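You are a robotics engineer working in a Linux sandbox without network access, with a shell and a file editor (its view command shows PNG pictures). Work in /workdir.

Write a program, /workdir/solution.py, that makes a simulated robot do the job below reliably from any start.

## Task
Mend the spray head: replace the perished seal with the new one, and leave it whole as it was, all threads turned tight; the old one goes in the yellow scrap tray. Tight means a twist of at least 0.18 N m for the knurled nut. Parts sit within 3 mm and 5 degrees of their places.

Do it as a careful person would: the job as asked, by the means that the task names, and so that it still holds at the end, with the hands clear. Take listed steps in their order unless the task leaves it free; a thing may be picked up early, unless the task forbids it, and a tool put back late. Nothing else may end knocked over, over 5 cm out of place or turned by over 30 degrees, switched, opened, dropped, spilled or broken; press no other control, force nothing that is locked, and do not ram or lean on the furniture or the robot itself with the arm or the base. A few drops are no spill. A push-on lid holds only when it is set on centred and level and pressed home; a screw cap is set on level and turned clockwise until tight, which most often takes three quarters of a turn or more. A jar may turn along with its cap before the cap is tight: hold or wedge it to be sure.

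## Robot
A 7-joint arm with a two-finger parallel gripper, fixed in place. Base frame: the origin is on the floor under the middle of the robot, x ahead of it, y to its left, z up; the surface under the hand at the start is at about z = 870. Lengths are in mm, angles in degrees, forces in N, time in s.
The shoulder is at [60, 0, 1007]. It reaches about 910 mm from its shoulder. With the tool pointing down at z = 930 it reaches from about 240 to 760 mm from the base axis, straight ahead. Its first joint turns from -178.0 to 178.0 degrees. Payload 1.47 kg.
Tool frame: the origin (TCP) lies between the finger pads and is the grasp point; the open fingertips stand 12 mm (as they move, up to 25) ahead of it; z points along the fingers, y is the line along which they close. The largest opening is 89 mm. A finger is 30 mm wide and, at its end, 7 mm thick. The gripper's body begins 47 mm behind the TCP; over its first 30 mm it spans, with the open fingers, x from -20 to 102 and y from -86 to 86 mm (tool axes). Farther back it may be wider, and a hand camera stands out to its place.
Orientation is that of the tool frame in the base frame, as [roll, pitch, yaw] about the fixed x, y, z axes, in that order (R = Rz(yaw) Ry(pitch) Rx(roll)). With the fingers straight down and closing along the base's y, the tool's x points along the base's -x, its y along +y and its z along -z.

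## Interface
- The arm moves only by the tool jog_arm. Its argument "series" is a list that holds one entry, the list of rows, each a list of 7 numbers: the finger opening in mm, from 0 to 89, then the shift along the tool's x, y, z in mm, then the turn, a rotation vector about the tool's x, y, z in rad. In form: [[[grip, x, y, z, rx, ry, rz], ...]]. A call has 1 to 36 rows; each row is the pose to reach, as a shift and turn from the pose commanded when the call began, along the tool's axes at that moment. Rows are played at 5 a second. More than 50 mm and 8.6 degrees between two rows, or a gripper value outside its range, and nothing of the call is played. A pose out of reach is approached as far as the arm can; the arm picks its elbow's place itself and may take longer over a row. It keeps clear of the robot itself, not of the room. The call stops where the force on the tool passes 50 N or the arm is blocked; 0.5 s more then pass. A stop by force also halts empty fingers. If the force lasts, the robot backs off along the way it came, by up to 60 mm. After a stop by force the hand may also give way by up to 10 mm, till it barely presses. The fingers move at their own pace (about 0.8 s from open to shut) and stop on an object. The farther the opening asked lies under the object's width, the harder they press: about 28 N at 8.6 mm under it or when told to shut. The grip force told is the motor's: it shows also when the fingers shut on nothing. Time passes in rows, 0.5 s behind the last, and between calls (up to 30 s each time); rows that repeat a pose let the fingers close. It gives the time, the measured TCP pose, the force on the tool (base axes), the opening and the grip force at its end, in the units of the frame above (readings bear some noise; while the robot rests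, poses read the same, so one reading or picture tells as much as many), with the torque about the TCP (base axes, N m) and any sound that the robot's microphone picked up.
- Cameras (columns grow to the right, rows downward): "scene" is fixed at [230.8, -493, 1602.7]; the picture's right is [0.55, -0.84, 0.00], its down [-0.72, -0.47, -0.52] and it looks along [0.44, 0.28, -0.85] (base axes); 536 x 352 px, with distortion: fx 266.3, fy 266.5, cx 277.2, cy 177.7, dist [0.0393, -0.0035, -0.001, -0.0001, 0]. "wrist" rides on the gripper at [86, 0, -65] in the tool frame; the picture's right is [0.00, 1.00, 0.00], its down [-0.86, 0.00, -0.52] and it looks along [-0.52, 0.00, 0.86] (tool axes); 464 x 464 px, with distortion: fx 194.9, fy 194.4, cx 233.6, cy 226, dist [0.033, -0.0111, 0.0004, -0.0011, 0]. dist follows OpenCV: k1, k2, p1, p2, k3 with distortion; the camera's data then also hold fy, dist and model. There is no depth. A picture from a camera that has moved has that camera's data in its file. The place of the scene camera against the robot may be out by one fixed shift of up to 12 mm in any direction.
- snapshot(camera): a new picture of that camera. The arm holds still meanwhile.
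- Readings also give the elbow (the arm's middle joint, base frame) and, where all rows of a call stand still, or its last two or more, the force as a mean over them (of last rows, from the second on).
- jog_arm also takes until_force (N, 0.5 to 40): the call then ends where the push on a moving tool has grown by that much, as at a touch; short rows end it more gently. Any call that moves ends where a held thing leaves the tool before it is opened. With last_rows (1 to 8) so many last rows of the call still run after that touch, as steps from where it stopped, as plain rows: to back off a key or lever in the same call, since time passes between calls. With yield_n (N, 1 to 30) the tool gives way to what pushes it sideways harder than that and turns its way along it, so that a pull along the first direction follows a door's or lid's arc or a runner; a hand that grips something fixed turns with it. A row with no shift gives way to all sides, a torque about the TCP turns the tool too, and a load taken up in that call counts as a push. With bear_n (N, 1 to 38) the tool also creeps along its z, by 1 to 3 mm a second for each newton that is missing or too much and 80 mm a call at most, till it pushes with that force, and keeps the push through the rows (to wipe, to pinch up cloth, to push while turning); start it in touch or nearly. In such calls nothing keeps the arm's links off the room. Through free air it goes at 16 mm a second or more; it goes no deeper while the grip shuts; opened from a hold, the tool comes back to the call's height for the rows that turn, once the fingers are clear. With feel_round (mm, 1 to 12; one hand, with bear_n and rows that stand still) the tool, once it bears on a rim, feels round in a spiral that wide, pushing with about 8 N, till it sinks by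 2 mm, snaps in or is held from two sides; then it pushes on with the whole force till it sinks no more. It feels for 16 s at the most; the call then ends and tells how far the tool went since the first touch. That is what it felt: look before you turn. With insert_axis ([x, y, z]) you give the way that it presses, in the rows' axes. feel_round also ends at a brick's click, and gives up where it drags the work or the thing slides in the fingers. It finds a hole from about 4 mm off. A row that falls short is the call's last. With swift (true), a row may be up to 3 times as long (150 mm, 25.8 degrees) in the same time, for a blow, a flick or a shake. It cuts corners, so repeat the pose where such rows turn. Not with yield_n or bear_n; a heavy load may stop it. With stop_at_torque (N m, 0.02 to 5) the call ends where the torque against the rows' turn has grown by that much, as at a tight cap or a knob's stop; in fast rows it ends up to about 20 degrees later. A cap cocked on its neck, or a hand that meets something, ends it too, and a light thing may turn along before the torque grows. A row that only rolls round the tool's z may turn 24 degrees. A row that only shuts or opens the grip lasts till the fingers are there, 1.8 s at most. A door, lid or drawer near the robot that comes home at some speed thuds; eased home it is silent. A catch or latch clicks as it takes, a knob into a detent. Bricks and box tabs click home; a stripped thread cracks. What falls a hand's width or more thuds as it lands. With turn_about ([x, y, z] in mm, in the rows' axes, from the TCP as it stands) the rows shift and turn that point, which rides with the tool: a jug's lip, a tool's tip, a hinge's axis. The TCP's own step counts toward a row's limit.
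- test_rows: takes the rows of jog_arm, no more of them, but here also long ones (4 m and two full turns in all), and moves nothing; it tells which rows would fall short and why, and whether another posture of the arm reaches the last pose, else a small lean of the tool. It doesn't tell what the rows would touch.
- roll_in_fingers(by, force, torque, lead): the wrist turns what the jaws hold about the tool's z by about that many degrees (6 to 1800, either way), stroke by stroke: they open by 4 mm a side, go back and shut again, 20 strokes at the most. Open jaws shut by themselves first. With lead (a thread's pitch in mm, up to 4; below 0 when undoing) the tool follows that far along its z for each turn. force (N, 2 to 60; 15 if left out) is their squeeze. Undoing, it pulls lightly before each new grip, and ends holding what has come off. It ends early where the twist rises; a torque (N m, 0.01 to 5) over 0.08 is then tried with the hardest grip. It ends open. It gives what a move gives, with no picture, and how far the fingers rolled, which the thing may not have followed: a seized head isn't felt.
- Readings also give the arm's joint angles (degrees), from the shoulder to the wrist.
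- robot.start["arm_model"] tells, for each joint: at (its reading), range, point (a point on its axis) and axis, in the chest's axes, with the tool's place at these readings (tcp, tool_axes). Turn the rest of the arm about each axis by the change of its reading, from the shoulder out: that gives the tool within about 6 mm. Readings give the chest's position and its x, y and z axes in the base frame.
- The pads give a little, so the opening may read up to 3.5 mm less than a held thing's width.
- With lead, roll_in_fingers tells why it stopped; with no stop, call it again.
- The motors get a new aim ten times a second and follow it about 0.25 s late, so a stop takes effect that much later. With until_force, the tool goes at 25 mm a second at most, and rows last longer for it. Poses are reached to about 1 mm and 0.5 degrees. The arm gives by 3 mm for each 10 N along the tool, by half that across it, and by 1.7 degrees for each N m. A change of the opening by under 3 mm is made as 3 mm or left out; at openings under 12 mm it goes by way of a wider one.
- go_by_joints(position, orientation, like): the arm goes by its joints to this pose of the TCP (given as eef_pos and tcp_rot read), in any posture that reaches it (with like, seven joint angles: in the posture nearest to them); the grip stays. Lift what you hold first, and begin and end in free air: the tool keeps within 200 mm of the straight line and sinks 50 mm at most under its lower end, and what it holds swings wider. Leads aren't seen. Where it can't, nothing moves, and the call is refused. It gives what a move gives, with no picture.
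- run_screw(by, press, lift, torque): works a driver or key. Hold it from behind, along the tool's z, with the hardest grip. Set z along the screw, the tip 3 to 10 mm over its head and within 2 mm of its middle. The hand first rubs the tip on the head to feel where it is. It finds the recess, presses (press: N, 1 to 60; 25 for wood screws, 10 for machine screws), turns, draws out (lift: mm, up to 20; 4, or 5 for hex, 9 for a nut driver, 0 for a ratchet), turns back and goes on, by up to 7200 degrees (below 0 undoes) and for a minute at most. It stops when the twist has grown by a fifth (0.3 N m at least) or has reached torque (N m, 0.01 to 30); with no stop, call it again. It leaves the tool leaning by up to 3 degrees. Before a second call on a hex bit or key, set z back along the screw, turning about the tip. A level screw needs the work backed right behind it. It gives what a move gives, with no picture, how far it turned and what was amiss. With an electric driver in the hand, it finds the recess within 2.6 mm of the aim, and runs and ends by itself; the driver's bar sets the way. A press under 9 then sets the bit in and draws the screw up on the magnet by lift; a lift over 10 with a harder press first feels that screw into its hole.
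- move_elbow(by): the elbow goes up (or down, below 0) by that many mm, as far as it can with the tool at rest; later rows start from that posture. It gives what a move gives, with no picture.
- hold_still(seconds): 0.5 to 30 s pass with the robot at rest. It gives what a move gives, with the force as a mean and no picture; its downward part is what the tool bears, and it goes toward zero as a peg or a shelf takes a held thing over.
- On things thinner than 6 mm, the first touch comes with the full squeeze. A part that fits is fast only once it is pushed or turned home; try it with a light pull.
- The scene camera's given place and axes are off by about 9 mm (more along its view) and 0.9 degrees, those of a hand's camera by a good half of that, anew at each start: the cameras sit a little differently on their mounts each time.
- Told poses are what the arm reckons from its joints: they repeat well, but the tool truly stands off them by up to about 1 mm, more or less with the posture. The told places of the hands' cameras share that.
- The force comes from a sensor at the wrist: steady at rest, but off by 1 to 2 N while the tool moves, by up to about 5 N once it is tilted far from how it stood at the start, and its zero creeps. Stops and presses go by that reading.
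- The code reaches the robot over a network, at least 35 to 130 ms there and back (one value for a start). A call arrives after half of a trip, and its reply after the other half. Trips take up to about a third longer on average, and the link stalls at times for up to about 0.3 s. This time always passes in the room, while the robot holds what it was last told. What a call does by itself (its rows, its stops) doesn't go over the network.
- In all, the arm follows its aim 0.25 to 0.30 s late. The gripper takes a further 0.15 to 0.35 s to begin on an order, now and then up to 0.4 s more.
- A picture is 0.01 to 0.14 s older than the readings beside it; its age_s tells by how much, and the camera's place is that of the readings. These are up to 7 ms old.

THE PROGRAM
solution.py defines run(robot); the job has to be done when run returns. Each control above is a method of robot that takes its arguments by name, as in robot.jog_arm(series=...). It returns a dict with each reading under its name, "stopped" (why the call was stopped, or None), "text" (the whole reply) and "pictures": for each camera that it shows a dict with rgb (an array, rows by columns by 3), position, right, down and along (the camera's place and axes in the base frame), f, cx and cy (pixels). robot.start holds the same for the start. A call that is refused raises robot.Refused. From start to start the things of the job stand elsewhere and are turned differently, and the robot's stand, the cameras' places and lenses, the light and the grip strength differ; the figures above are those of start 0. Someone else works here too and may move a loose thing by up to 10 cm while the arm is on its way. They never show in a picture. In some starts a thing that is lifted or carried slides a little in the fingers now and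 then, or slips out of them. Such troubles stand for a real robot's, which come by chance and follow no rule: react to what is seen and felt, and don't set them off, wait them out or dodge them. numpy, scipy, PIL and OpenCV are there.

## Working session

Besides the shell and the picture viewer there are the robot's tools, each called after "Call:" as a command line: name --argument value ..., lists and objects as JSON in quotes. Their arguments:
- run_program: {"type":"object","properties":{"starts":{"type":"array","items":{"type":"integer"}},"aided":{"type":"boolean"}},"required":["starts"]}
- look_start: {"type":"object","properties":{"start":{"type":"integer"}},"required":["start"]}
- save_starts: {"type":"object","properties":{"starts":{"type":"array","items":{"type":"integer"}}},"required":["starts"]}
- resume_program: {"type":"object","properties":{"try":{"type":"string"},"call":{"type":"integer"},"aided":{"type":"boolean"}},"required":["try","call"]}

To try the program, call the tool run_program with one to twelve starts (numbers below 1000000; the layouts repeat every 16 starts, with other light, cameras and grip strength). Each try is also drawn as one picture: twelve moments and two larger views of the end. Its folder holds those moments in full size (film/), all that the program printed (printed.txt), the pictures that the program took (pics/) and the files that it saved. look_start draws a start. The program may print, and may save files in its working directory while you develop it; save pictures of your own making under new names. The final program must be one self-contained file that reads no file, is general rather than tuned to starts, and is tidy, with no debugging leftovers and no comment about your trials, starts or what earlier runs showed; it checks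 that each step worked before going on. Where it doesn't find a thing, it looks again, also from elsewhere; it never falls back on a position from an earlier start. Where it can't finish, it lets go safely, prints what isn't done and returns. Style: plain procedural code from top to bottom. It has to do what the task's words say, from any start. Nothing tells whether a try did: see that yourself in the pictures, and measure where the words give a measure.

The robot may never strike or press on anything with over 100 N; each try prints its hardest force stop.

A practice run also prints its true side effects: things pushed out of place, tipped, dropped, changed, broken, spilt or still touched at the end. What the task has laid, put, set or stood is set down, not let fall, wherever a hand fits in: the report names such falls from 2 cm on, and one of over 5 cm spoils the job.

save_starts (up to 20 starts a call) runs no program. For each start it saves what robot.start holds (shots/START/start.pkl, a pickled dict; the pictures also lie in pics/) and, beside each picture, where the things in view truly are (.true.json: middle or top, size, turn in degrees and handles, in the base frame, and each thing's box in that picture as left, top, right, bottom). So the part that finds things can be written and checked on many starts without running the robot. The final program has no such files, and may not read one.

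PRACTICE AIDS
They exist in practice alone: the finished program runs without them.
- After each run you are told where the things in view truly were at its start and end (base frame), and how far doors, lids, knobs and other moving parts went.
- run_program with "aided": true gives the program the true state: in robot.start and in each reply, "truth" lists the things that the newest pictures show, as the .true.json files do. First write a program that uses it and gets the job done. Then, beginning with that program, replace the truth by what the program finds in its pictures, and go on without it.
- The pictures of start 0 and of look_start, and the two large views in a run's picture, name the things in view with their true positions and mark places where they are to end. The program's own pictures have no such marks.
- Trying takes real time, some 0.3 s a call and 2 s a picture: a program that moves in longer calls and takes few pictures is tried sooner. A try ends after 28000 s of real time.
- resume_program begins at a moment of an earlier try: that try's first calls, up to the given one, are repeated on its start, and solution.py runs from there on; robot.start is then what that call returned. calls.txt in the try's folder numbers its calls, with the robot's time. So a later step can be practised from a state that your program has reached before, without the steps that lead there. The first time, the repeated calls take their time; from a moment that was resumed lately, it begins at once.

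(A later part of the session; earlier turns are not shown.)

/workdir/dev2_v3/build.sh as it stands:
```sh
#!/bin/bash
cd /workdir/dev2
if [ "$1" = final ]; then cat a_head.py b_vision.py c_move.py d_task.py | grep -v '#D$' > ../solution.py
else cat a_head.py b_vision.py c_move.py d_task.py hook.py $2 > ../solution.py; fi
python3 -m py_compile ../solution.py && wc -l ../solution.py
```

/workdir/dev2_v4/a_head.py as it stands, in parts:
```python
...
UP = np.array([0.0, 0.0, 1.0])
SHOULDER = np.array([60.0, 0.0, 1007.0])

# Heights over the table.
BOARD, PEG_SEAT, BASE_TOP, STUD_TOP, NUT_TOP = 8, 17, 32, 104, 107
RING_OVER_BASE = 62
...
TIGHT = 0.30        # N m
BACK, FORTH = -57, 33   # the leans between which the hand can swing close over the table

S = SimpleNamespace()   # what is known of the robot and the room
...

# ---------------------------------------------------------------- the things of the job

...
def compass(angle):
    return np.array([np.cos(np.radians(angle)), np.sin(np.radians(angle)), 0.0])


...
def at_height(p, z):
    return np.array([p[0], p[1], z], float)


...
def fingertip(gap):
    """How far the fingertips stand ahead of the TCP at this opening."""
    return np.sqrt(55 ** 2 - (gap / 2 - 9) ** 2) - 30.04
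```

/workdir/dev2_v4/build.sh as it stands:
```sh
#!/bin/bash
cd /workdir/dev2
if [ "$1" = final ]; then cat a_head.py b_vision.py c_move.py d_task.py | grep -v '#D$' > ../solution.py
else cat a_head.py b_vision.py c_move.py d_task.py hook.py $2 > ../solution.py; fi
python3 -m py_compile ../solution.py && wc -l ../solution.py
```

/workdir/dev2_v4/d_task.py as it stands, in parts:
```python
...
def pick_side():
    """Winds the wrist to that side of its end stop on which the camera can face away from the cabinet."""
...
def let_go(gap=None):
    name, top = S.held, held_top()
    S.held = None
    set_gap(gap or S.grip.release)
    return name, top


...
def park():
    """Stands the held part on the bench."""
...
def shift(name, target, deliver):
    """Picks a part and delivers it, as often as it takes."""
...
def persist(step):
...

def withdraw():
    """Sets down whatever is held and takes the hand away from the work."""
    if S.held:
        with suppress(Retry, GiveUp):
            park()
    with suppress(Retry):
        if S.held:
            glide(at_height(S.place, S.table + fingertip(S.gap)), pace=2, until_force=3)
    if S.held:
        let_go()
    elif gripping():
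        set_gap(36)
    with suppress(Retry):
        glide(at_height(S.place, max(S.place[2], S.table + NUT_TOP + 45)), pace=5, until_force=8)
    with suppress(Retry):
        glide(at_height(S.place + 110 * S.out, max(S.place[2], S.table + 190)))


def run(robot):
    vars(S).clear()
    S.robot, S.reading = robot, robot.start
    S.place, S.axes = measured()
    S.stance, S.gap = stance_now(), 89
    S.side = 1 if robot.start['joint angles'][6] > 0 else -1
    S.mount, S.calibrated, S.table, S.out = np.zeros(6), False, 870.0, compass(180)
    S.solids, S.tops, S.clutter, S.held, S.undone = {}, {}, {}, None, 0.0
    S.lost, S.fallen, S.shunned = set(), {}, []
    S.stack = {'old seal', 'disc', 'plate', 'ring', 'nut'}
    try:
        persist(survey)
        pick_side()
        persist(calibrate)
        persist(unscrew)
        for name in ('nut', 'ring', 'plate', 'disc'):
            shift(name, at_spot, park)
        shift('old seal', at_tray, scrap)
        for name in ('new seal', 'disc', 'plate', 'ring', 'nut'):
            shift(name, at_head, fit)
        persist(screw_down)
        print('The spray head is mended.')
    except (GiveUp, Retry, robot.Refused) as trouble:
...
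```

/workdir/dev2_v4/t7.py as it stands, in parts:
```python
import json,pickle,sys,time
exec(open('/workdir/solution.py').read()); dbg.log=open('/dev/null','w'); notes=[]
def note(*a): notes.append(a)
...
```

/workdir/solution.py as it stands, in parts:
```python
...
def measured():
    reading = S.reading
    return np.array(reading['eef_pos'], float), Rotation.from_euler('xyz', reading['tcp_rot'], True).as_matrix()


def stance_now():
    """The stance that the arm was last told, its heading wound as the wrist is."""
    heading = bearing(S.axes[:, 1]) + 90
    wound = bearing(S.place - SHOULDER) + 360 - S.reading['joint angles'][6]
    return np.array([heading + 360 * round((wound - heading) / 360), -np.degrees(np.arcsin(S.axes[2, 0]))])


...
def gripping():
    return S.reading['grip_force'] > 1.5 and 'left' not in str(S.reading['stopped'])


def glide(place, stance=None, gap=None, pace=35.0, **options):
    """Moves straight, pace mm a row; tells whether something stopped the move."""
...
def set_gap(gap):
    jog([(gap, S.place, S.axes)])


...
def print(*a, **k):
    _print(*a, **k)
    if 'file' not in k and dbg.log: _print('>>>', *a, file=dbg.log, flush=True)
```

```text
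The spray head is mended.
t 559.4 real 1538 cpu 21

start 410: the program ran to its end; ended at 552 s after 306 calls; force stops 0; side effects: none; picture: runs/036_start410/film.png
truly, at the start (base frame, mm): spray head middle [628.0, -91.0, 926.0], turned -121.0 degrees; new seal middle [567.0, -197.0, 891.0], turned -135.0 degrees; spray plate middle [628.0, -91.0, 950.0], turned -121.0 degrees; guard ring middle [628.0, -91.0, 955.0], turned -121.0 degrees; knurled nut middle [628.0, -91.0, 968.0], turned -121.0 degrees; yellow scrap tray top [488.0, -226.0, 882.0], turned -135.0 degrees; steel parts dish middle [318.0, -247.0, 891.0], turned -135.0 degrees; table foot middle [568.0, -399.0, 1284.0], turned -174.0 degrees; scrap tray middle [488.0, -226.0, 887.0], turned -135.0 degrees; peeler hose tail drawer middle [693.0, -325.0, 1200.0], slid to 0.0 (shut 0.0, open 135.0); peeler table foot drawer middle [566.0, -453.0, 1200.0], slid to 0.0 (shut 0.0, open 135.0); urn control knob drawer middle [693.0, -325.0, 1115.0], slid to -0.0 (shut 0.0, open 135.0); sink hose tail drawer middle [693.0, -325.0, 1285.0], slid to 0.0 (shut 0.0, open 135.0); urn plug fuse drawer middle [566.0, -453.0, 1115.0], slid to 0.0 (shut 0.0, open 135.0); sink table foot drawer middle [566.0, -453.0, 1285.0], slid to 0.0 (shut 0.0, open 135.0); repair board middle [605.0, -110.0, 882.0], turned -135.0 degrees
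truly, at the end (base frame, mm): spray head middle [628.0, -92.0, 926.0], turned -121.0 degrees; spray plate middle [628.0, -92.0, 950.0], turned -130.0 degrees; guard ring middle [628.0, -92.0, 955.0], turned -125.0 degrees; knurled nut middle [628.0, -92.0, 968.0], turned -71.0 degrees; perished seal middle [487.0, -228.0, 886.0], turned 170.0 degrees; yellow scrap tray top [488.0, -227.0, 882.0], turned -135.0 degrees; repair board middle [605.0, -110.0, 882.0], turned -135.0 degrees; scrap tray middle [488.0, -227.0, 887.0], turned -135.0 degrees; laundry plug fuse drawer middle [820.0, -198.0, 1030.0], slid to -0.0 (shut 0.0, open 135.0); urn lid knob drawer middle [820.0, -198.0, 1115.0], slid to 0.0 (shut 0.0, open 135.0); laundry control knob drawer middle [693.0, -325.0, 1030.0], slid to 0.0 (shut 0.0, open 135.0); urn control knob drawer middle [693.0, -325.0, 1115.0], slid to -0.0 (shut 0.0, open 135.0); peeler control knob drawer middle [820.0, -198.0, 1200.0], slid to 0.0 (shut 0.0, open 135.0); peeler hose tail drawer middle [693.0, -325.0, 1200.0], slid to 0.0 (shut 0.0, open 135.0); steel parts dish middle [318.0, -247.0, 891.0], turned -135.0 degrees; sink sealing ring drawer middle [820.0, -198.0, 1285.0], slid to -0.0 (shut 0.0, open 135.0)
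truly, parts that move: peeler hose tail drawer slides from 0 (shut) to 135 (open) mm: 0 at the start, 0 to 0 on the way, 0 at the end; peeler table foot drawer slides from 0 (shut) to 135 (open) mm: 0 at the start, 0 to 0 on the way, 0 at the end; urn control knob drawer slides from 0 (shut) to 135 (open) mm: -0 at the start, -0 to -0 on the way, -0 at the end; sink hose tail drawer slides from 0 (shut) to 135 (open) mm: 0 at the start, 0 to 0 on the way, 0 at the end; urn plug fuse drawer slides from 0 (shut) to 135 (open) mm: 0 at the start, 0 to 0 on the way, 0 at the end; sink table foot drawer slides from 0 (shut) to 135 (open) mm: 0 at the start, 0 to 0 on the way, 0 at the end; laundry table foot drawer slides from 0 (shut) to 135 (open) mm: 0 at the start, 0 to 0 on the way, 0 at the end; peeler tap washer drawer slides from 0 (shut) to 135 (open) mm: 0 at the start, 0 to 0 on the way, 0 at the end
The spray head is mended.
t 552.1 real 1490 cpu 17

start 413: the program ran to its end; ended at 574 s after 321 calls; force stops 0; side effects: none; picture: runs/036_start413/film.png
truly, at the start (base frame, mm): spray head middle [638.0, -234.0, 926.0], turned -128.0 degrees; new seal middle [567.0, -338.0, 891.0], turned -135.0 degrees; spray plate middle [638.0, -234.0, 950.0], turned -128.0 degrees; guard ring middle [638.0, -234.0, 955.0], turned -128.0 degrees; knurled nut middle [638.0, -234.0, 968.0], turned -128.0 degrees; yellow scrap tray top [488.0, -368.0, 882.0], turned -135.0 degrees
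truly, at the end (base frame, mm): spray head middle [636.0, -234.0, 926.0], turned -128.0 degrees; spray plate middle [636.0, -235.0, 950.0], turned -131.0 degrees; guard ring middle [636.0, -236.0, 955.0], turned -144.0 degrees; knurled nut middle [636.0, -234.0, 968.0], turned -69.0 degrees; perished seal middle [485.0, -369.0, 886.0], turned 163.0 degrees; yellow scrap tray top [487.0, -368.0, 882.0], turned -135.0 degrees; repair board middle [604.0, -251.0, 882.0], turned -135.0 degrees; scrap tray middle [487.0, -368.0, 887.0], turned -135.0 degrees; laundry plug fuse drawer middle [820.0, -339.0, 1030.0], slid to -0.0 (shut 0.0, open 135.0); laundry control knob drawer middle [693.0, -467.0, 1030.0], slid to 0.0 (shut 0.0, open 135.0); urn control knob drawer middle [693.0, -467.0, 1115.0], slid to -0.0 (shut 0.0, open 135.0); peeler hose tail drawer middle [693.0, -467.0, 1200.0], slid to 0.0 (shut 0.0, open 135.0); steel parts dish middle [318.0, -389.0, 891.0], turned -135.0 degrees; laundry sealing ring drawer middle [948.0, -212.0, 1030.0], slid to 0.0 (shut 0.0, open 135.0); spray head leaflet middle [872.0, 113.0, 1003.0], turned -139.0 degrees; laundry table foot drawer middle [566.0, -594.0, 1030.0], slid to 0.0 (shut 0.0, open 135.0)
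truly, parts that move: laundry plug fuse drawer slides from 0 (shut) to 135 (open) mm: -0 at the start, -0 to -0 on the way, -0 at the end; urn lid knob drawer slides from 0 (shut) to 135 (open) mm: 0 at the start, 0 to 0 on the way, 0 at the end; laundry control knob drawer slides from 0 (shut) to 135 (open) mm: 0 at the start, 0 to 0 on the way, 0 at the end; urn control knob drawer slides from 0 (shut) to 135 (open) mm: -0 at the start, -0 to -0 on the way, -0 at the end; peeler control knob drawer slides from 0 (shut) to 135 (open) mm: 0 at the start, 0 to 0 on the way, 0 at the end; peeler hose tail drawer slides from 0 (shut) to 135 (open) mm: 0 at the start, 0 to 0 on the way, 0 at the end; laundry sealing ring drawer slides from 0 (shut) to 135 (open) mm: 0 at the start, 0 to 0 on the way, 0 at the end; urn sealing ring drawer slides from 0 (shut) to 135 (open) mm: 0 at the start, 0 to 0 on the way, 0 at the end
the plate slipped out of the fingers; trying again
The spray head is mended.
t 574.2 real 1572 cpu 35

start 414: the program ran to its end; ended at 647 s after 345 calls; force stops 0; side effects: none; picture: runs/036_start414/film.png
truly, at the start (base frame, mm): spray head middle [644.0, -16.0, 926.0], turned -134.0 degrees; new seal middle [532.0, -161.0, 891.0], turned -135.0 degrees; spray plate middle [644.0, -16.0, 950.0], turned -134.0 degrees; guard ring middle [644.0, -16.0, 955.0], turned -134.0 degrees; knurled nut middle [644.0, -16.0, 968.0], turned -134.0 degrees; yellow scrap tray top [502.0, -66.0, 882.0], turned 128.0 degrees; urn control knob drawer middle [658.0, -290.0, 1115.0], slid to -0.0 (shut 0.0, open 135.0); peeler hose tail drawer middle [658.0, -290.0, 1200.0], slid to 0.0 (shut 0.0, open 135.0); urn plug fuse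 drawer middle [530.0, -417.0, 1115.0], slid to 0.0 (shut 0.0, open 135.0); peeler table foot drawer middle [530.0, -417.0, 1200.0], slid to 0.0 (shut 0.0, open 135.0); table foot middle [553.0, -383.0, 1029.0], turned 114.0 degrees; steel parts dish middle [283.0, -212.0, 891.0], turned -135.0 degrees; scrap tray middle [502.0, -66.0, 887.0], turned 128.0 degrees; laundry control knob drawer middle [658.0, -290.0, 1030.0], slid to 0.0 (shut 0.0, open 135.0); sink hose tail drawer middle [658.0, -290.0, 1285.0], slid to 0.0 (shut 0.0, open 135.0); laundry table foot drawer middle [530.0, -417.0, 1030.0], slid to 0.0 (shut 0.0, open 135.0)
truly, at the end (base frame, mm): spray head middle [645.0, -16.0, 926.0], turned -134.0 degrees; spray plate middle [645.0, -17.0, 950.0], turned -141.0 degrees; guard ring middle [645.0, -17.0, 955.0], turned -143.0 degrees; knurled nut middle [645.0, -16.0, 968.0], turned -130.0 degrees; perished seal middle [503.0, -67.0, 886.0], turned -132.0 degrees; yellow scrap tray top [502.0, -66.0, 882.0], turned 128.0 degrees; scrap tray middle [502.0, -66.0, 887.0], turned 128.0 degrees; repair board middle [569.0, -74.0, 882.0], turned -135.0 degrees; laundry plug fuse drawer middle [785.0, -163.0, 1030.0], slid to -0.0 (shut 0.0, open 135.0); urn lid knob drawer middle [785.0, -163.0, 1115.0], slid to 0.0 (shut 0.0, open 135.0); peeler control knob drawer middle [785.0, -163.0, 1200.0], slid to 0.0 (shut 0.0, open 135.0); spray head leaflet middle [818.0, 282.0, 1003.0], turned -140.0 degrees; laundry sealing ring drawer middle [912.0, -35.0, 1030.0], slid to 0.0 (shut 0.0, open 135.0); urn sealing ring drawer middle [912.0, -35.0, 1115.0], slid to 0.0 (shut 0.0, open 135.0); laundry control knob drawer middle [658.0, -290.0, 1030.0], slid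 to 0.0 (shut 0.0, open 135.0); urn control knob drawer middle [658.0, -290.0, 1115.0], slid to -0.0 (shut 0.0, open 135.0)
truly, parts that move: urn control knob drawer slides from 0 (shut) to 135 (open) mm: -0 at the start, -0 to -0 on the way, -0 at the end; peeler hose tail drawer slides from 0 (shut) to 135 (open) mm: 0 at the start, 0 to 0 on the way, 0 at the end; urn plug fuse drawer slides from 0 (shut) to 135 (open) mm: 0 at the start, 0 to 0 on the way, 0 at the end; peeler table foot drawer slides from 0 (shut) to 135 (open) mm: 0 at the start, 0 to 0 on the way, 0 at the end; laundry control knob drawer slides from 0 (shut) to 135 (open) mm: 0 at the start, 0 to 0 on the way, 0 at the end; sink hose tail drawer slides from 0 (shut) to 135 (open) mm: 0 at the start, 0 to 0 on the way, 0 at the end; laundry table foot drawer slides from 0 (shut) to 135 (open) mm: 0 at the start, 0 to 0 on the way, 0 at the end; sink table foot drawer slides from 0 (shut) to 135 (open) mm: 0 at the start, 0 to 0 on the way, 0 at the end
The spray head is mended.
t 646.9 real 1805 cpu 20

start 415: the program ran to its end; ended at 571 s after 325 calls; force stops 0; side effects: none; picture: runs/036_start415/film.png
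truly, at the start (base frame, mm): spray head middle [517.0, -193.0, 926.0], turned -131.0 degrees; new seal middle [461.0, -303.0, 891.0], turned -135.0 degrees; spray plate middle [517.0, -193.0, 950.0], turned -131.0 degrees; guard ring middle [517.0, -193.0, 955.0], turned -131.0 degrees; knurled nut middle [517.0, -193.0, 968.0], turned -131.0 degrees; yellow scrap tray top [382.0, -332.0, 882.0], turned -135.0 degrees; peeler table foot drawer middle [460.0, -559.0, 1200.0], slid to 0.0 (shut 0.0, open 135.0); urn plug fuse drawer middle [460.0, -559.0, 1115.0], slid to 0.0 (shut 0.0, open 135.0); sink table foot drawer middle [460.0, -559.0, 1285.0], slid to 0.0 (shut 0.0, open 135.0); steel parts dish middle [212.0, -354.0, 891.0], turned -135.0 degrees; scrap tray middle [382.0, -332.0, 887.0], turned -135.0 degrees; peeler hose tail drawer middle [587.0, -431.0, 1200.0], slid to 0.0 (shut 0.0, open 135.0); urn control knob drawer middle [587.0, -431.0, 1115.0], slid to -0.0 (shut 0.0, open 135.0); sink hose tail drawer middle [587.0, -431.0, 1285.0], slid to 0.0 (shut 0.0, open 135.0); laundry table foot drawer middle [460.0, -559.0, 1030.0], slid to 0.0 (shut 0.0, open 135.0); laundry control knob drawer middle [587.0, -431.0, 1030.0], slid to 0.0 (shut 0.0, open 135.0)
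truly, at the end (base frame, mm): spray head middle [517.0, -194.0, 926.0], turned -131.0 degrees; spray plate middle [517.0, -194.0, 950.0], turned -138.0 degrees; guard ring middle [517.0, -194.0, 955.0], turned -138.0 degrees; knurled nut middle [517.0, -194.0, 968.0], turned -63.0 degrees; perished seal middle [381.0, -334.0, 886.0], turned 158.0 degrees; yellow scrap tray top [382.0, -333.0, 882.0], turned -135.0 degrees; repair board middle [498.0, -216.0, 882.0], turned -135.0 degrees; scrap tray middle [382.0, -333.0, 887.0], turned -135.0 degrees; laundry plug fuse drawer middle [714.0, -304.0, 1030.0], slid to -0.0 (shut 0.0, open 135.0); urn lid knob drawer middle [714.0, -304.0, 1115.0], slid to 0.0 (shut 0.0, open 135.0); laundry control knob drawer middle [587.0, -431.0, 1030.0], slid to 0.0 (shut 0.0, open 135.0); urn control knob drawer middle [587.0, -431.0, 1115.0], slid to -0.0 (shut 0.0, open 135.0); peeler control knob drawer middle [714.0, -304.0, 1200.0], slid to 0.0 (shut 0.0, open 135.0); steel parts dish middle [212.0, -354.0, 891.0], turned -135.0 degrees; peeler hose tail drawer middle [587.0, -431.0, 1200.0], slid to 0.0 (shut 0.0, open 135.0); sink sealing ring drawer middle [714.0, -304.0, 1285.0], slid to -0.0 (shut 0.0, open 135.0)
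truly, parts that move: peeler table foot drawer slides from 0 (shut) to 135 (open) mm: 0 at the start, 0 to 0 on the way, 0 at the end; urn plug fuse drawer slides from 0 (shut) to 135 (open) mm: 0 at the start, 0 to 0 on the way, 0 at the end; sink table foot drawer slides from 0 (shut) to 135 (open) mm: 0 at the start, 0 to 0 on the way, 0 at the end; peeler hose tail drawer slides from 0 (shut) to 135 (open) mm: 0 at the start, 0 to 0 on the way, 0 at the end; urn control knob drawer slides from 0 (shut) to 135 (open) mm: -0 at the start, -0 to -0 on the way, -0 at the end; sink hose tail drawer slides from 0 (shut) to 135 (open) mm: 0 at the start, 0 to 0 on the way, 0 at the end; laundry table foot drawer slides from 0 (shut) to 135 (open) mm: 0 at the start, 0 to 0 on the way, 0 at the end; laundry control knob drawer slides from 0 (shut) to 135 (open) mm: 0 at the start, 0 to 0 on the way, 0 at the end
The spray head is mended.
t 571.3 real 1507 cpu 18

start 412: the program ran to its end; ended at 547 s after 309 calls; force stops 0; side effects: none; picture: runs/036_start412/film.png
truly, at the start (base frame, mm): spray head middle [657.0, -130.0, 926.0], turned -136.0 degrees; new seal middle [602.0, -232.0, 891.0], turned -135.0 degrees; spray plate middle [657.0, -130.0, 950.0], turned -136.0 degrees; guard ring middle [657.0, -130.0, 955.0], turned -136.0 degrees; knurled nut middle [657.0, -130.0, 968.0], turned -136.0 degrees; yellow scrap tray top [621.0, -307.0, 879.0], turned 136.0 degrees; steel parts dish middle [354.0, -283.0, 891.0], turned -135.0 degrees; repair board middle [640.0, -145.0, 882.0], turned -135.0 degrees
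truly, at the end (base frame, mm): spray head middle [656.0, -129.0, 926.0], turned -136.0 degrees; spray plate middle [656.0, -129.0, 950.0], turned -143.0 degrees; guard ring middle [656.0, -129.0, 955.0], turned -141.0 degrees; knurled nut middle [656.0, -129.0, 968.0], turned -88.0 degrees; perished seal middle [619.0, -316.0, 882.0], turned -133.0 degrees; yellow scrap tray top [622.0, -307.0, 879.0], turned 135.0 degrees; repair board middle [639.0, -145.0, 882.0], turned -135.0 degrees; scrap tray middle [622.0, -307.0, 884.0], turned 135.0 degrees; laundry plug fuse drawer middle [856.0, -233.0, 1030.0], slid to -0.0 (shut 0.0, open 135.0); urn lid knob drawer middle [856.0, -233.0, 1115.0], slid to 0.0 (shut 0.0, open 135.0); laundry control knob drawer middle [728.0, -361.0, 1030.0], slid to 0.0 (shut 0.0, open 135.0); urn control knob drawer middle [728.0, -361.0, 1115.0], slid to -0.0 (shut 0.0, open 135.0); peeler control knob drawer middle [856.0, -233.0, 1200.0], slid to 0.0 (shut 0.0, open 135.0); steel parts dish middle [354.0, -283.0, 891.0], turned -135.0 degrees; peeler hose tail drawer middle [728.0, -361.0, 1200.0], slid to 0.0 (shut 0.0, open 135.0); sink sealing ring drawer middle [856.0, -233.0, 1285.0], slid to -0.0 (shut 0.0, open 135.0)
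truly, parts that move: peeler table foot drawer slides from 0 (shut) to 135 (open) mm: 0 at the start, 0 to 0 on the way, 0 at the end; urn plug fuse drawer slides from 0 (shut) to 135 (open) mm: 0 at the start, 0 to 0 on the way, 0 at the end; peeler hose tail drawer slides from 0 (shut) to 135 (open) mm: 0 at the start, 0 to 0 on the way, 0 at the end; laundry plug fuse drawer slides from 0 (shut) to 135 (open) mm: -0 at the start, -0 to -0 on the way, -0 at the end; urn lid knob drawer slides from 0 (shut) to 135 (open) mm: 0 at the start, 0 to 0 on the way, 0 at the end; laundry control knob drawer slides from 0 (shut) to 135 (open) mm: 0 at the start, 0 to 0 on the way, 0 at the end; urn control knob drawer slides from 0 (shut) to 135 (open) mm: -0 at the start, -0 to -0 on the way, -0 at the end; peeler control knob drawer slides from 0 (shut) to 135 (open) mm: 0 at the start, 0 to 0 on the way, 0 at the end
The spray head is mended.
t 547.3 real 1524 cpu 22
```

View /workdir/runs/036_start413/film.png

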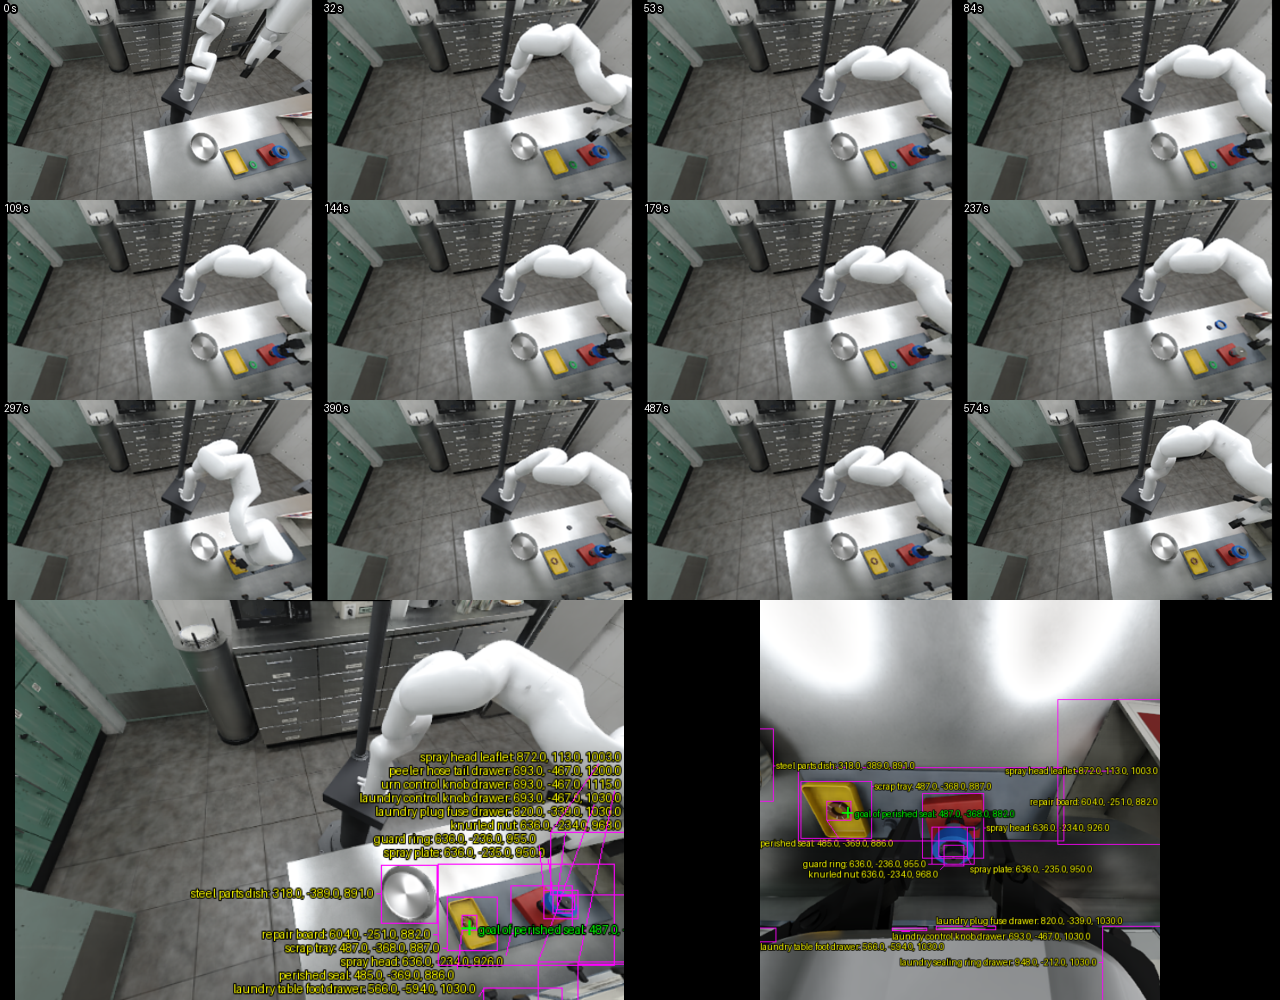

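```bash
cd /workdir; for s in 401 402 403 404 405 406 409 410 412 413 414 415; do echo -n "$s "; grep -E "^tight" runs/036_start$s/log.txt | tr '\n' ' '; grep -E "^fitted off" runs/036_start$s/log.txt | sed 's/fitted off//' | tr '\n' ' '; echo -n " dabs "; grep -c "^dab" runs/036_start$s/log.txt; done; ls runs/036_start413 | grep -v pkl; ls runs/036_start413/film; grep -E "TRUE (spray plate|guard ring)|=====" runs/030_start301/log.txt | cut -c1-120
```

```text
401 tight -0.2 [0.02, 0.05, 0.3]  new seal -0.1  disc 0.3  plate 1.11  ring -0.07  nut -0.3  dabs 6
402 tight -0.22 [0.0, -0.08, 0.36]  new seal 0.0  disc 0.63  plate 0.18  ring 0.5  nut -0.3  dabs 9
403 tight -0.22 [-0.1, 0.05, 0.34]  new seal 0.1  disc 0.91  plate 0.35  ring -0.22  nut 0.6  dabs 6
404 tight -0.22 [-0.02, 0.13, 0.3]  new seal -0.5  disc 1.04  plate 0.74  ring -0.53  nut -0.4  dabs 5
405 tight -0.2 [0.0, -0.04, 0.33]  new seal -0.6  disc -0.6  plate 0.84  ring 0.19  nut -0.0  dabs 5
406 tight -0.18 [0.09, -0.02, 0.32]  new seal 0.2  disc 0.52  plate 1.31  ring -0.08  nut -0.6  dabs 6
409 tight -0.22 [-0.1, -0.17, 0.3]  new seal 0.4  disc -0.95  plate 0.83  ring 0.43  nut -0.5  dabs 6
410 tight -0.27 [0.02, -0.03, 0.34]  new seal 0.3  disc 0.99  plate 0.76  ring 0.46  nut -0.1  dabs 5
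412 tight -0.22 [0.04, 0.03, 0.33]  new seal 0.5  disc 0.26  plate 0.07  ring 0.14  nut -0.2  dabs 5
413 tight -0.22 [-0.04, -0.01, 0.37]  new seal 0.7  disc 0.63  plate 1.01  ring 0.31  nut -0.3  dabs 8
414 tight -0.2 [-0.06, 0.09, 0.37]  new seal -0.1  disc 0.19  plate 0.5  ring 0.15  nut 0.0  dabs 6
415 tight -0.2 [0.0, 0.09, 0.32]  new seal 0.1  disc 0.58  plate 0.82  ring -0.14  nut -0.2  dabs 13
calls.txt
film
film.png
log.txt
pics
printed.txt
solution.py
00_0s.png
01_32s.png
02_53s.png
03_84s.png
04_109s.png
05_144s.png
06_179s.png
07_237s.png
08_297s.png
09_390s.png
10_487s.png
11_574s.png
===== survey after call 0
      TRUE spray plate (638.0, -234.0, 950.0, -128.0, 0)
      TRUE guard ring (638.0, -234.0, 955.0, -128.0, 0)
===== calibrate after call 13
===== unscrew after call 29
===== nut park after call 76
===== ring park after call 88
      TRUE guard ring (475.0, -153.0, 879.0, -129.0, 0)
===== plate park after call 101
      TRUE spray plate (602.0, -54.0, 880.0, -127.0, 0)
===== disc park after call 114
===== old seal scrap after call 127
===== new seal fit after call 143
===== disc fit after call 157
===== plate fit after call 175
      TRUE spray plate (638.0, -235.0, 989.0, -127.0, 0)
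      TRUE spray plate (639.0, -234.0, 950.0, -124.0, 0)
===== ring fit after call 227
      TRUE guard ring (638.0, -234.0, 990.0, -131.0, 0)
      TRUE guard ring (640.0, -234.0, 955.0, -133.0, 0)
===== nut fit after call 244
===== screw_down after call 259
```

```bash
cd /workdir/dev2; cat ed.py; python3 - <<'E'
import re
p='d_task.py'; s=open(p).read()
i=s.index('def withdraw():')
s=s[:i]+'''def withdraw():
    """Sets down whatever is held and takes the hand away from the work."""
    troubles = (Retry, GiveUp, S.robot.Refused)
    with suppress(*troubles):
        if S.held:
            park()
    with suppress(*troubles):
        if S.held:
            glide(at_height(S.place, S.table + fingertip(S.gap)), pace=2, until_force=3)
    with suppress(*troubles):
        if S.held:
            let_go()
        elif gripping():
            set_gap(36)
    with suppress(*troubles):
        glide(at_height(S.place, max(S.place[2], S.table + NUT_TOP + 45)), pace=5, until_force=8)
    with suppress(*troubles):
        glide(at_height(S.place + 110 * S.out, max(S.place[2], S.table + 190)))


def begin(robot):
    """Sets up what is known before anything has been seen."""
    vars(S).clear()
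    S.robot, S.reading = robot, robot.start
    S.place, S.axes = measured()                # the pose that the arm was last told
    S.stance, S.gap = stance_now(), 89
    S.side = 1 if robot.start['joint angles'][6] > 0 else -1    # which way the wrist is wound
    S.mount, S.calibrated = np.zeros(6), False  # the camera's shift and turn on its mount
    S.table, S.out = TABLE, compass(180)        # out: the direction in which the cabinet faces
    S.solids, S.clutter = {}, {}                # obstacles, and how bare the spots of the bench look
    S.tops, S.held = {}, None                   # the middle of each part's top, and the part in the fingers
    S.lost, S.fallen = set(), {}                # parts to be looked for, and parts to be set right
    S.shunned = []                              # places where a part was not to be had
    S.stack = {'old seal', *COVERS}             # the parts that sit on the head
    S.undone = 0.0                              # turns by which the nut is undone


def run(robot):
    begin(robot)
    to_do = ['scrap the old seal', *(f'fit the {name}' for name in ('new seal', *COVERS)), 'tighten the nut']
    try:
        persist(survey)
        pick_side()
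        persist(calibrate)
        persist(unscrew)
        for name in reversed(COVERS):
            shift(name, at_spot, park)
        shift('old seal', at_tray, scrap)
        to_do.pop(0)
        for name in ('new seal', *COVERS):
            shift(name, at_head, fit)
            to_do.pop(0)
        persist(screw_down)
        print('The spray head is mended.')
    except (GiveUp, Retry, robot.Refused) as trouble:
        print(f'Stopped: {trouble}. Not done: {", ".join(to_do)}.')
    withdraw()
'''
open(p,'w').write(s)
p='a_head.py'; s=open(p).read()
s=s.replace('''SHOULDER = np.array([60.0, 0.0, 1007.0])
''','''SHOULDER = np.array([60.0, 0.0, 1007.0])
TABLE = 870.0       # about; the exact height is felt
COVERS = ('disc', 'plate', 'ring', 'nut')   # the parts over the seal, from the bottom up
''')
s=s.replace('''BACK, FORTH = -57, 33   # the leans between which the hand can swing close over the table
''','''BACK, FORTH = -57, 33   # the leans between which the hand can swing close over the table
''')
open(p,'w').write(s)
E
./build.sh final; cd ..; sed -n 1,45p solution.py; python3 - <<'E'
import re
src=open('/workdir/solution.py').read()
L=src.split('\n')
for i,l in enumerate(L):
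    if len(l)>120: print('long',i+1)
    if l.startswith('# ------') and not (L[i-1]=='' and L[i-2]=='' and L[i-3]!=''): print('spacing',i+1,repr(L[i-3:i]))
print(re.findall(r'\n{4,}',src), repr(src[-40:]))
E
```

```text
def sub(s,old,new,n=1):
    assert s.count(old)>=1,old
    return s.replace(old,new) if n==0 else s.replace(old,new,n)
def between(s,a,b,new):
    i=s.index(a); j=s.index(b,i); return s[:i]+new+s[j:]
1475 ../solution.py
"""Mend the spray head: strip it, change its seal, build it up again and tighten the nut.

Lengths are in mm, angles in degrees. A stance is (heading, lean): the compass direction in
which the hand camera stands out, and how far the hand leans over toward that side.
"""
from contextlib import suppress
from itertools import product
from types import SimpleNamespace

import cv2
import numpy as np
from numpy.lib.stride_tricks import sliding_window_view
from scipy.ndimage import gaussian_filter1d, map_coordinates
from scipy.optimize import least_squares
from scipy.spatial.transform import Rotation

UP = np.array([0.0, 0.0, 1.0])
SHOULDER = np.array([60.0, 0.0, 1007.0])
TABLE = 870.0       # about; the exact height is felt
COVERS = ('disc', 'plate', 'ring', 'nut')   # the parts over the seal, from the bottom up

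# Heights over the table.
BOARD, PEG_SEAT, BASE_TOP, STUD_TOP, NUT_TOP = 8, 17, 32, 104, 107
RING_OVER_BASE = 62
KNOB_ROWS, KNOB_PITCH = np.array([156, 240, 326, 410]), 180
THREAD = 6          # turns of the nut, at 1 mm each
TIGHT = 0.30        # N m
BACK, FORTH = -57, 33   # the leans between which the hand can swing close over the table

S = SimpleNamespace()   # what is known of the robot and the room


class Retry(Exception):
    """A step went wrong in a way that another go can mend."""


class GiveUp(Exception):
    """The job cannot be finished."""


# ---------------------------------------------------------------- the things of the job

def circle(radius, count, depth=0.0, sign=1, at=(0.0, 0.0), z=0.0):
    """Points of a round edge: x, y, z from the thing's top, normal, and the depth of the wall that hangs from it.

spacing 363 ['            best = (scores[k], (out, S.head - depths[k] * out + column[k] * along))', '    return best[1]', '']
[] 'e: {", ".join(to_do)}.\')\n    withdraw()\n'
```

```bash
cd /workdir/dev2; sed -i '1i\\' c_move.py; ./build.sh final; sed -n 358,366p ../solution.py
```

```text
1476 ../solution.py
        k = scores.argmax()
        if scores[k] > best[0]:
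            best = (scores[k], (out, S.head - depths[k] * out + column[k] * along))
    return best[1]


# ---------------------------------------------------------------- room for the hand

def mark(name, centre, z_top, half=(0, 0), radius=0, yaw=0, z_foot=0, wall=0):
```

Call:
run_program --starts '[500000,612343,700008,800011,900012,100001,200002,300003,400005,160009,320014,480015]' --aided false

```text
start 500000: the program ran to its end; ended at 1057 s after 492 calls; force stops 0; side effects: none; picture: runs/037_start500000/film.png
truly, at the start (base frame, mm): spray head middle [678.0, -150.0, 926.0], turned -137.0 degrees; new seal middle [610.0, -247.0, 891.0], turned -137.0 degrees; spray plate middle [678.0, -150.0, 950.0], turned -137.0 degrees; guard ring middle [678.0, -150.0, 955.0], turned -137.0 degrees; knurled nut middle [678.0, -150.0, 968.0], turned -137.0 degrees; yellow scrap tray top [528.0, -180.0, 882.0], turned 89.0 degrees; scrap tray middle [528.0, -180.0, 887.0], turned 89.0 degrees; steel parts dish middle [318.0, -247.0, 891.0], turned -135.0 degrees; peeler hose tail drawer middle [693.0, -325.0, 1200.0], slid to 0.0 (shut 0.0, open 135.0)
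truly, at the end (base frame, mm): spray head middle [679.0, -151.0, 926.0], turned -138.0 degrees; spray plate middle [680.0, -151.0, 950.0], turned -150.0 degrees; guard ring middle [680.0, -150.0, 955.0], turned -153.0 degrees; knurled nut middle [679.0, -151.0, 968.0], turned -147.0 degrees; perished seal middle [530.0, -181.0, 886.0], turned -176.0 degrees; yellow scrap tray top [529.0, -180.0, 882.0], turned 89.0 degrees; repair board middle [651.0, -162.0, 882.0], turned -137.0 degrees; scrap tray middle [529.0, -180.0, 887.0], turned 89.0 degrees; laundry plug fuse drawer middle [820.0, -198.0, 1030.0], slid to -0.0 (shut 0.0, open 135.0); urn lid knob drawer middle [820.0, -198.0, 1115.0], slid to -0.0 (shut 0.0, open 135.0); laundry control knob drawer middle [693.0, -325.0, 1030.0], slid to 0.0 (shut 0.0, open 135.0); urn control knob drawer middle [693.0, -325.0, 1115.0], slid to -0.0 (shut 0.0, open 135.0); peeler control knob drawer middle [820.0, -198.0, 1200.0], slid to 0.0 (shut 0.0, open 135.0); sink sealing ring drawer middle [820.0, -198.0, 1285.0], slid to -0.0 (shut 0.0, open 135.0); laundry sealing ring drawer middle [948.0, -71.0, 1030.0], slid to 0.0 (shut 0.0, open 135.0); sink hose tail drawer middle [693.0, -325.0, 1285.0], slid to 0.0 (shut 0.0, open 135.0)
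truly, parts that move: peeler hose tail drawer slides from 0 (shut) to 135 (open) mm: 0 at the start, 0 to 0 on the way, 0 at the end; peeler table foot drawer slides from 0 (shut) to 135 (open) mm: 0 at the start, 0 to 0 on the way, 0 at the end; urn plug fuse drawer slides from 0 (shut) to 135 (open) mm: 0 at the start, 0 to 0 on the way, 0 at the end; urn control knob drawer slides from 0 (shut) to 135 (open) mm: -0 at the start, -0 to -0 on the way, -0 at the end; sink hose tail drawer slides from 0 (shut) to 135 (open) mm: 0 at the start, 0 to 0 on the way, 0 at the end; laundry table foot drawer slides from 0 (shut) to 135 (open) mm: 0 at the start, 0 to 0 on the way, 0 at the end; laundry control knob drawer slides from 0 (shut) to 135 (open) mm: 0 at the start, 0 to 0 on the way, 0 at the end; peeler tap washer drawer slides from 0 (shut) to 135 (open) mm: 0 at the start, 0 to 0 on the way, 0 at the end
The spray head is mended.

start 612343: the program ran to its end; ended at 559 s after 309 calls; force stops 0; side effects: none; picture: runs/037_start612343/film.png
truly, at the start (base frame, mm): spray head middle [675.0, -250.0, 926.0], turned -125.0 degrees; new seal middle [602.0, -373.0, 891.0], turned -135.0 degrees; spray plate middle [675.0, -250.0, 950.0], turned -125.0 degrees; guard ring middle [675.0, -250.0, 955.0], turned -125.0 degrees; knurled nut middle [675.0, -250.0, 968.0], turned -125.0 degrees; yellow scrap tray top [521.0, -305.0, 882.0], turned -112.0 degrees; steel parts dish middle [354.0, -424.0, 891.0], turned -135.0 degrees
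truly, at the end (base frame, mm): spray head middle [676.0, -251.0, 926.0], turned -125.0 degrees; spray plate middle [676.0, -251.0, 950.0], turned -134.0 degrees; guard ring middle [676.0, -251.0, 955.0], turned -138.0 degrees; knurled nut middle [676.0, -251.0, 968.0], turned -76.0 degrees; perished seal middle [522.0, -306.0, 886.0], turned -172.0 degrees; yellow scrap tray top [521.0, -305.0, 882.0], turned -112.0 degrees; repair board middle [640.0, -287.0, 882.0], turned -135.0 degrees; scrap tray middle [521.0, -305.0, 887.0], turned -112.0 degrees; laundry plug fuse drawer middle [856.0, -375.0, 1030.0], slid to -0.0 (shut 0.0, open 135.0); urn lid knob drawer middle [856.0, -375.0, 1115.0], slid to 0.0 (shut 0.0, open 135.0); peeler control knob drawer middle [856.0, -375.0, 1200.0], slid to 0.0 (shut 0.0, open 135.0); laundry control knob drawer middle [728.0, -502.0, 1030.0], slid to 0.0 (shut 0.0, open 135.0); urn control knob drawer middle [728.0, -502.0, 1115.0], slid to -0.0 (shut 0.0, open 135.0); peeler hose tail drawer middle [728.0, -502.0, 1200.0], slid to 0.0 (shut 0.0, open 135.0); laundry sealing ring drawer middle [983.0, -248.0, 1030.0], slid to 0.0 (shut 0.0, open 135.0); steel parts dish middle [354.0, -424.0, 891.0], turned -135.0 degrees
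truly, parts that move: laundry plug fuse drawer slides from 0 (shut) to 135 (open) mm: -0 at the start, -0 to -0 on the way, -0 at the end; urn lid knob drawer slides from 0 (shut) to 135 (open) mm: 0 at the start, 0 to 0 on the way, 0 at the end; laundry control knob drawer slides from 0 (shut) to 135 (open) mm: 0 at the start, 0 to 0 on the way, 0 at the end; urn control knob drawer slides from 0 (shut) to 135 (open) mm: -0 at the start, -0 to -0 on the way, -0 at the end; peeler control knob drawer slides from 0 (shut) to 135 (open) mm: 0 at the start, 0 to 0 on the way, 0 at the end; peeler hose tail drawer slides from 0 (shut) to 135 (open) mm: 0 at the start, 0 to 0 on the way, 0 at the end; laundry sealing ring drawer slides from 0 (shut) to 135 (open) mm: 0 at the start, 0 to 0 on the way, 0 at the end; sink sealing ring drawer slides from 0 (shut) to 135 (open) mm: -0 at the start, -0 to -0 on the way, -0 at the end
The spray head is mended.

start 700008: the program ran to its end; ended at 535 s after 307 calls; force stops 0; side effects: none; picture: runs/037_start700008/film.png
truly, at the start (base frame, mm): spray head middle [591.0, -125.0, 926.0], turned -150.0 degrees; new seal middle [496.0, -267.0, 891.0], turned -135.0 degrees; guard ring middle [591.0, -125.0, 955.0], turned -150.0 degrees; knurled nut middle [591.0, -125.0, 968.0], turned -150.0 degrees; yellow scrap tray top [415.0, -203.0, 882.0], turned 89.0 degrees; peeler table foot drawer middle [495.0, -523.0, 1200.0], slid to 0.0 (shut 0.0, open 135.0); urn plug fuse drawer middle [495.0, -523.0, 1115.0], slid to 0.0 (shut 0.0, open 135.0); steel parts dish middle [247.0, -318.0, 891.0], turned -135.0 degrees; sink table foot drawer middle [495.0, -523.0, 1285.0], slid to 0.0 (shut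 0.0, open 135.0); laundry table foot drawer middle [495.0, -523.0, 1030.0], slid to 0.0 (shut 0.0, open 135.0); peeler tap washer drawer middle [368.0, -651.0, 1200.0], slid to 0.0 (shut 0.0, open 135.0); urn tap aerator drawer middle [368.0, -651.0, 1115.0], slid to 0.0 (shut 0.0, open 135.0); sink control knob drawer middle [368.0, -651.0, 1285.0], slid to -0.0 (shut 0.0, open 135.0); peeler hose tail drawer middle [622.0, -396.0, 1200.0], slid to 0.0 (shut 0.0, open 135.0); lamp starter middle [354.0, -651.0, 1028.0], turned 100.0 degrees; laundry lamp starter drawer middle [368.0, -651.0, 1030.0], slid to 0.0 (shut 0.0, open 135.0)
truly, at the end (base frame, mm): spray head middle [589.0, -125.0, 926.0], turned -151.0 degrees; spray plate middle [589.0, -125.0, 950.0], turned -154.0 degrees; guard ring middle [589.0, -126.0, 955.0], turned -168.0 degrees; knurled nut middle [589.0, -125.0, 968.0], turned -105.0 degrees; perished seal middle [414.0, -205.0, 886.0], turned -178.0 degrees; yellow scrap tray top [414.0, -203.0, 882.0], turned 89.0 degrees; repair board middle [533.0, -180.0, 882.0], turned -135.0 degrees; scrap tray middle [414.0, -203.0, 887.0], turned 89.0 degrees; laundry plug fuse drawer middle [750.0, -269.0, 1030.0], slid to -0.0 (shut 0.0, open 135.0); urn lid knob drawer middle [750.0, -269.0, 1115.0], slid to 0.0 (shut 0.0, open 135.0); peeler control knob drawer middle [750.0, -269.0, 1200.0], slid to 0.0 (shut 0.0, open 135.0); spray head leaflet middle [730.0, 218.0, 1003.0], turned -135.0 degrees; laundry control knob drawer middle [622.0, -396.0, 1030.0], slid to 0.0 (shut 0.0, open 135.0); urn control knob drawer middle [622.0, -396.0, 1115.0], slid to -0.0 (shut 0.0, open 135.0); laundry sealing ring drawer middle [877.0, -141.0, 1030.0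], slid to 0.0 (shut 0.0, open 135.0); urn sealing ring drawer middle [877.0, -141.0, 1115.0], slid to 0.0 (shut 0.0, open 135.0)
truly, parts that move: peeler table foot drawer slides from 0 (shut) to 135 (open) mm: 0 at the start, 0 to 0 on the way, 0 at the end; urn plug fuse drawer slides from 0 (shut) to 135 (open) mm: 0 at the start, 0 to 0 on the way, 0 at the end; sink table foot drawer slides from 0 (shut) to 135 (open) mm: 0 at the start, 0 to 0 on the way, 0 at the end; laundry table foot drawer slides from 0 (shut) to 135 (open) mm: 0 at the start, 0 to 0 on the way, 0 at the end; peeler tap washer drawer slides from 0 (shut) to 135 (open) mm: 0 at the start, 0 to 0 on the way, 0 at the end; urn tap aerator drawer slides from 0 (shut) to 135 (open) mm: 0 at the start, 0 to 0 on the way, 0 at the end; sink control knob drawer slides from 0 (shut) to 135 (open) mm: -0 at the start, -0 to -0 on the way, -0 at the end; peeler hose tail drawer slides from 0 (shut) to 135 (open) mm: 0 at the start, 0 to 0 on the way, 0 at the end
The spray head is mended.

start 800011: the program ran to its end; ended at 576 s after 326 calls; force stops 0; side effects: none; picture: runs/037_start800011/film.png
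truly, at the start (base frame, mm): spray head middle [555.0, 65.0, 926.0], turned -107.0 degrees; new seal middle [590.0, -88.0, 891.0], turned -90.0 degrees; spray plate middle [555.0, 65.0, 950.0], turned -107.0 degrees; guard ring middle [555.0, 65.0, 955.0], turned -107.0 degrees; knurled nut middle [555.0, 65.0, 968.0], turned -107.0 degrees; yellow scrap tray top [555.0, -165.0, 882.0], turned -90.0 degrees; spray head leaflet middle [449.0, 438.0, 1003.0], turned -98.0 degrees; peeler plug fuse drawer middle [770.0, 270.0, 1200.0], slid to -0.0 (shut 0.0, open 135.0); urn sealing ring drawer middle [770.0, 270.0, 1115.0], slid to 0.0 (shut 0.0, open 135.0); peeler control knob drawer middle [770.0, 90.0, 1200.0], slid to 0.0 (shut 0.0, open 135.0); urn lid knob drawer middle [770.0, 90.0, 1115.0], slid to 0.0 (shut 0.0, open 135.0); sink tap aerator drawer middle [770.0, 270.0, 1285.0], slid to 0.0 (shut 0.0, open 135.0); laundry sealing ring drawer middle [770.0, 270.0, 1030.0], slid to 0.0 (shut 0.0, open 135.0); sink sealing ring drawer middle [770.0, 90.0, 1285.0], slid to -0.0 (shut 0.0, open 135.0); laundry plug fuse drawer middle [770.0, 90.0, 1030.0], slid to -0.0 (shut 0.0, open 135.0); repair board middle [555.0, 0.0, 882.0], turned -90.0 degrees
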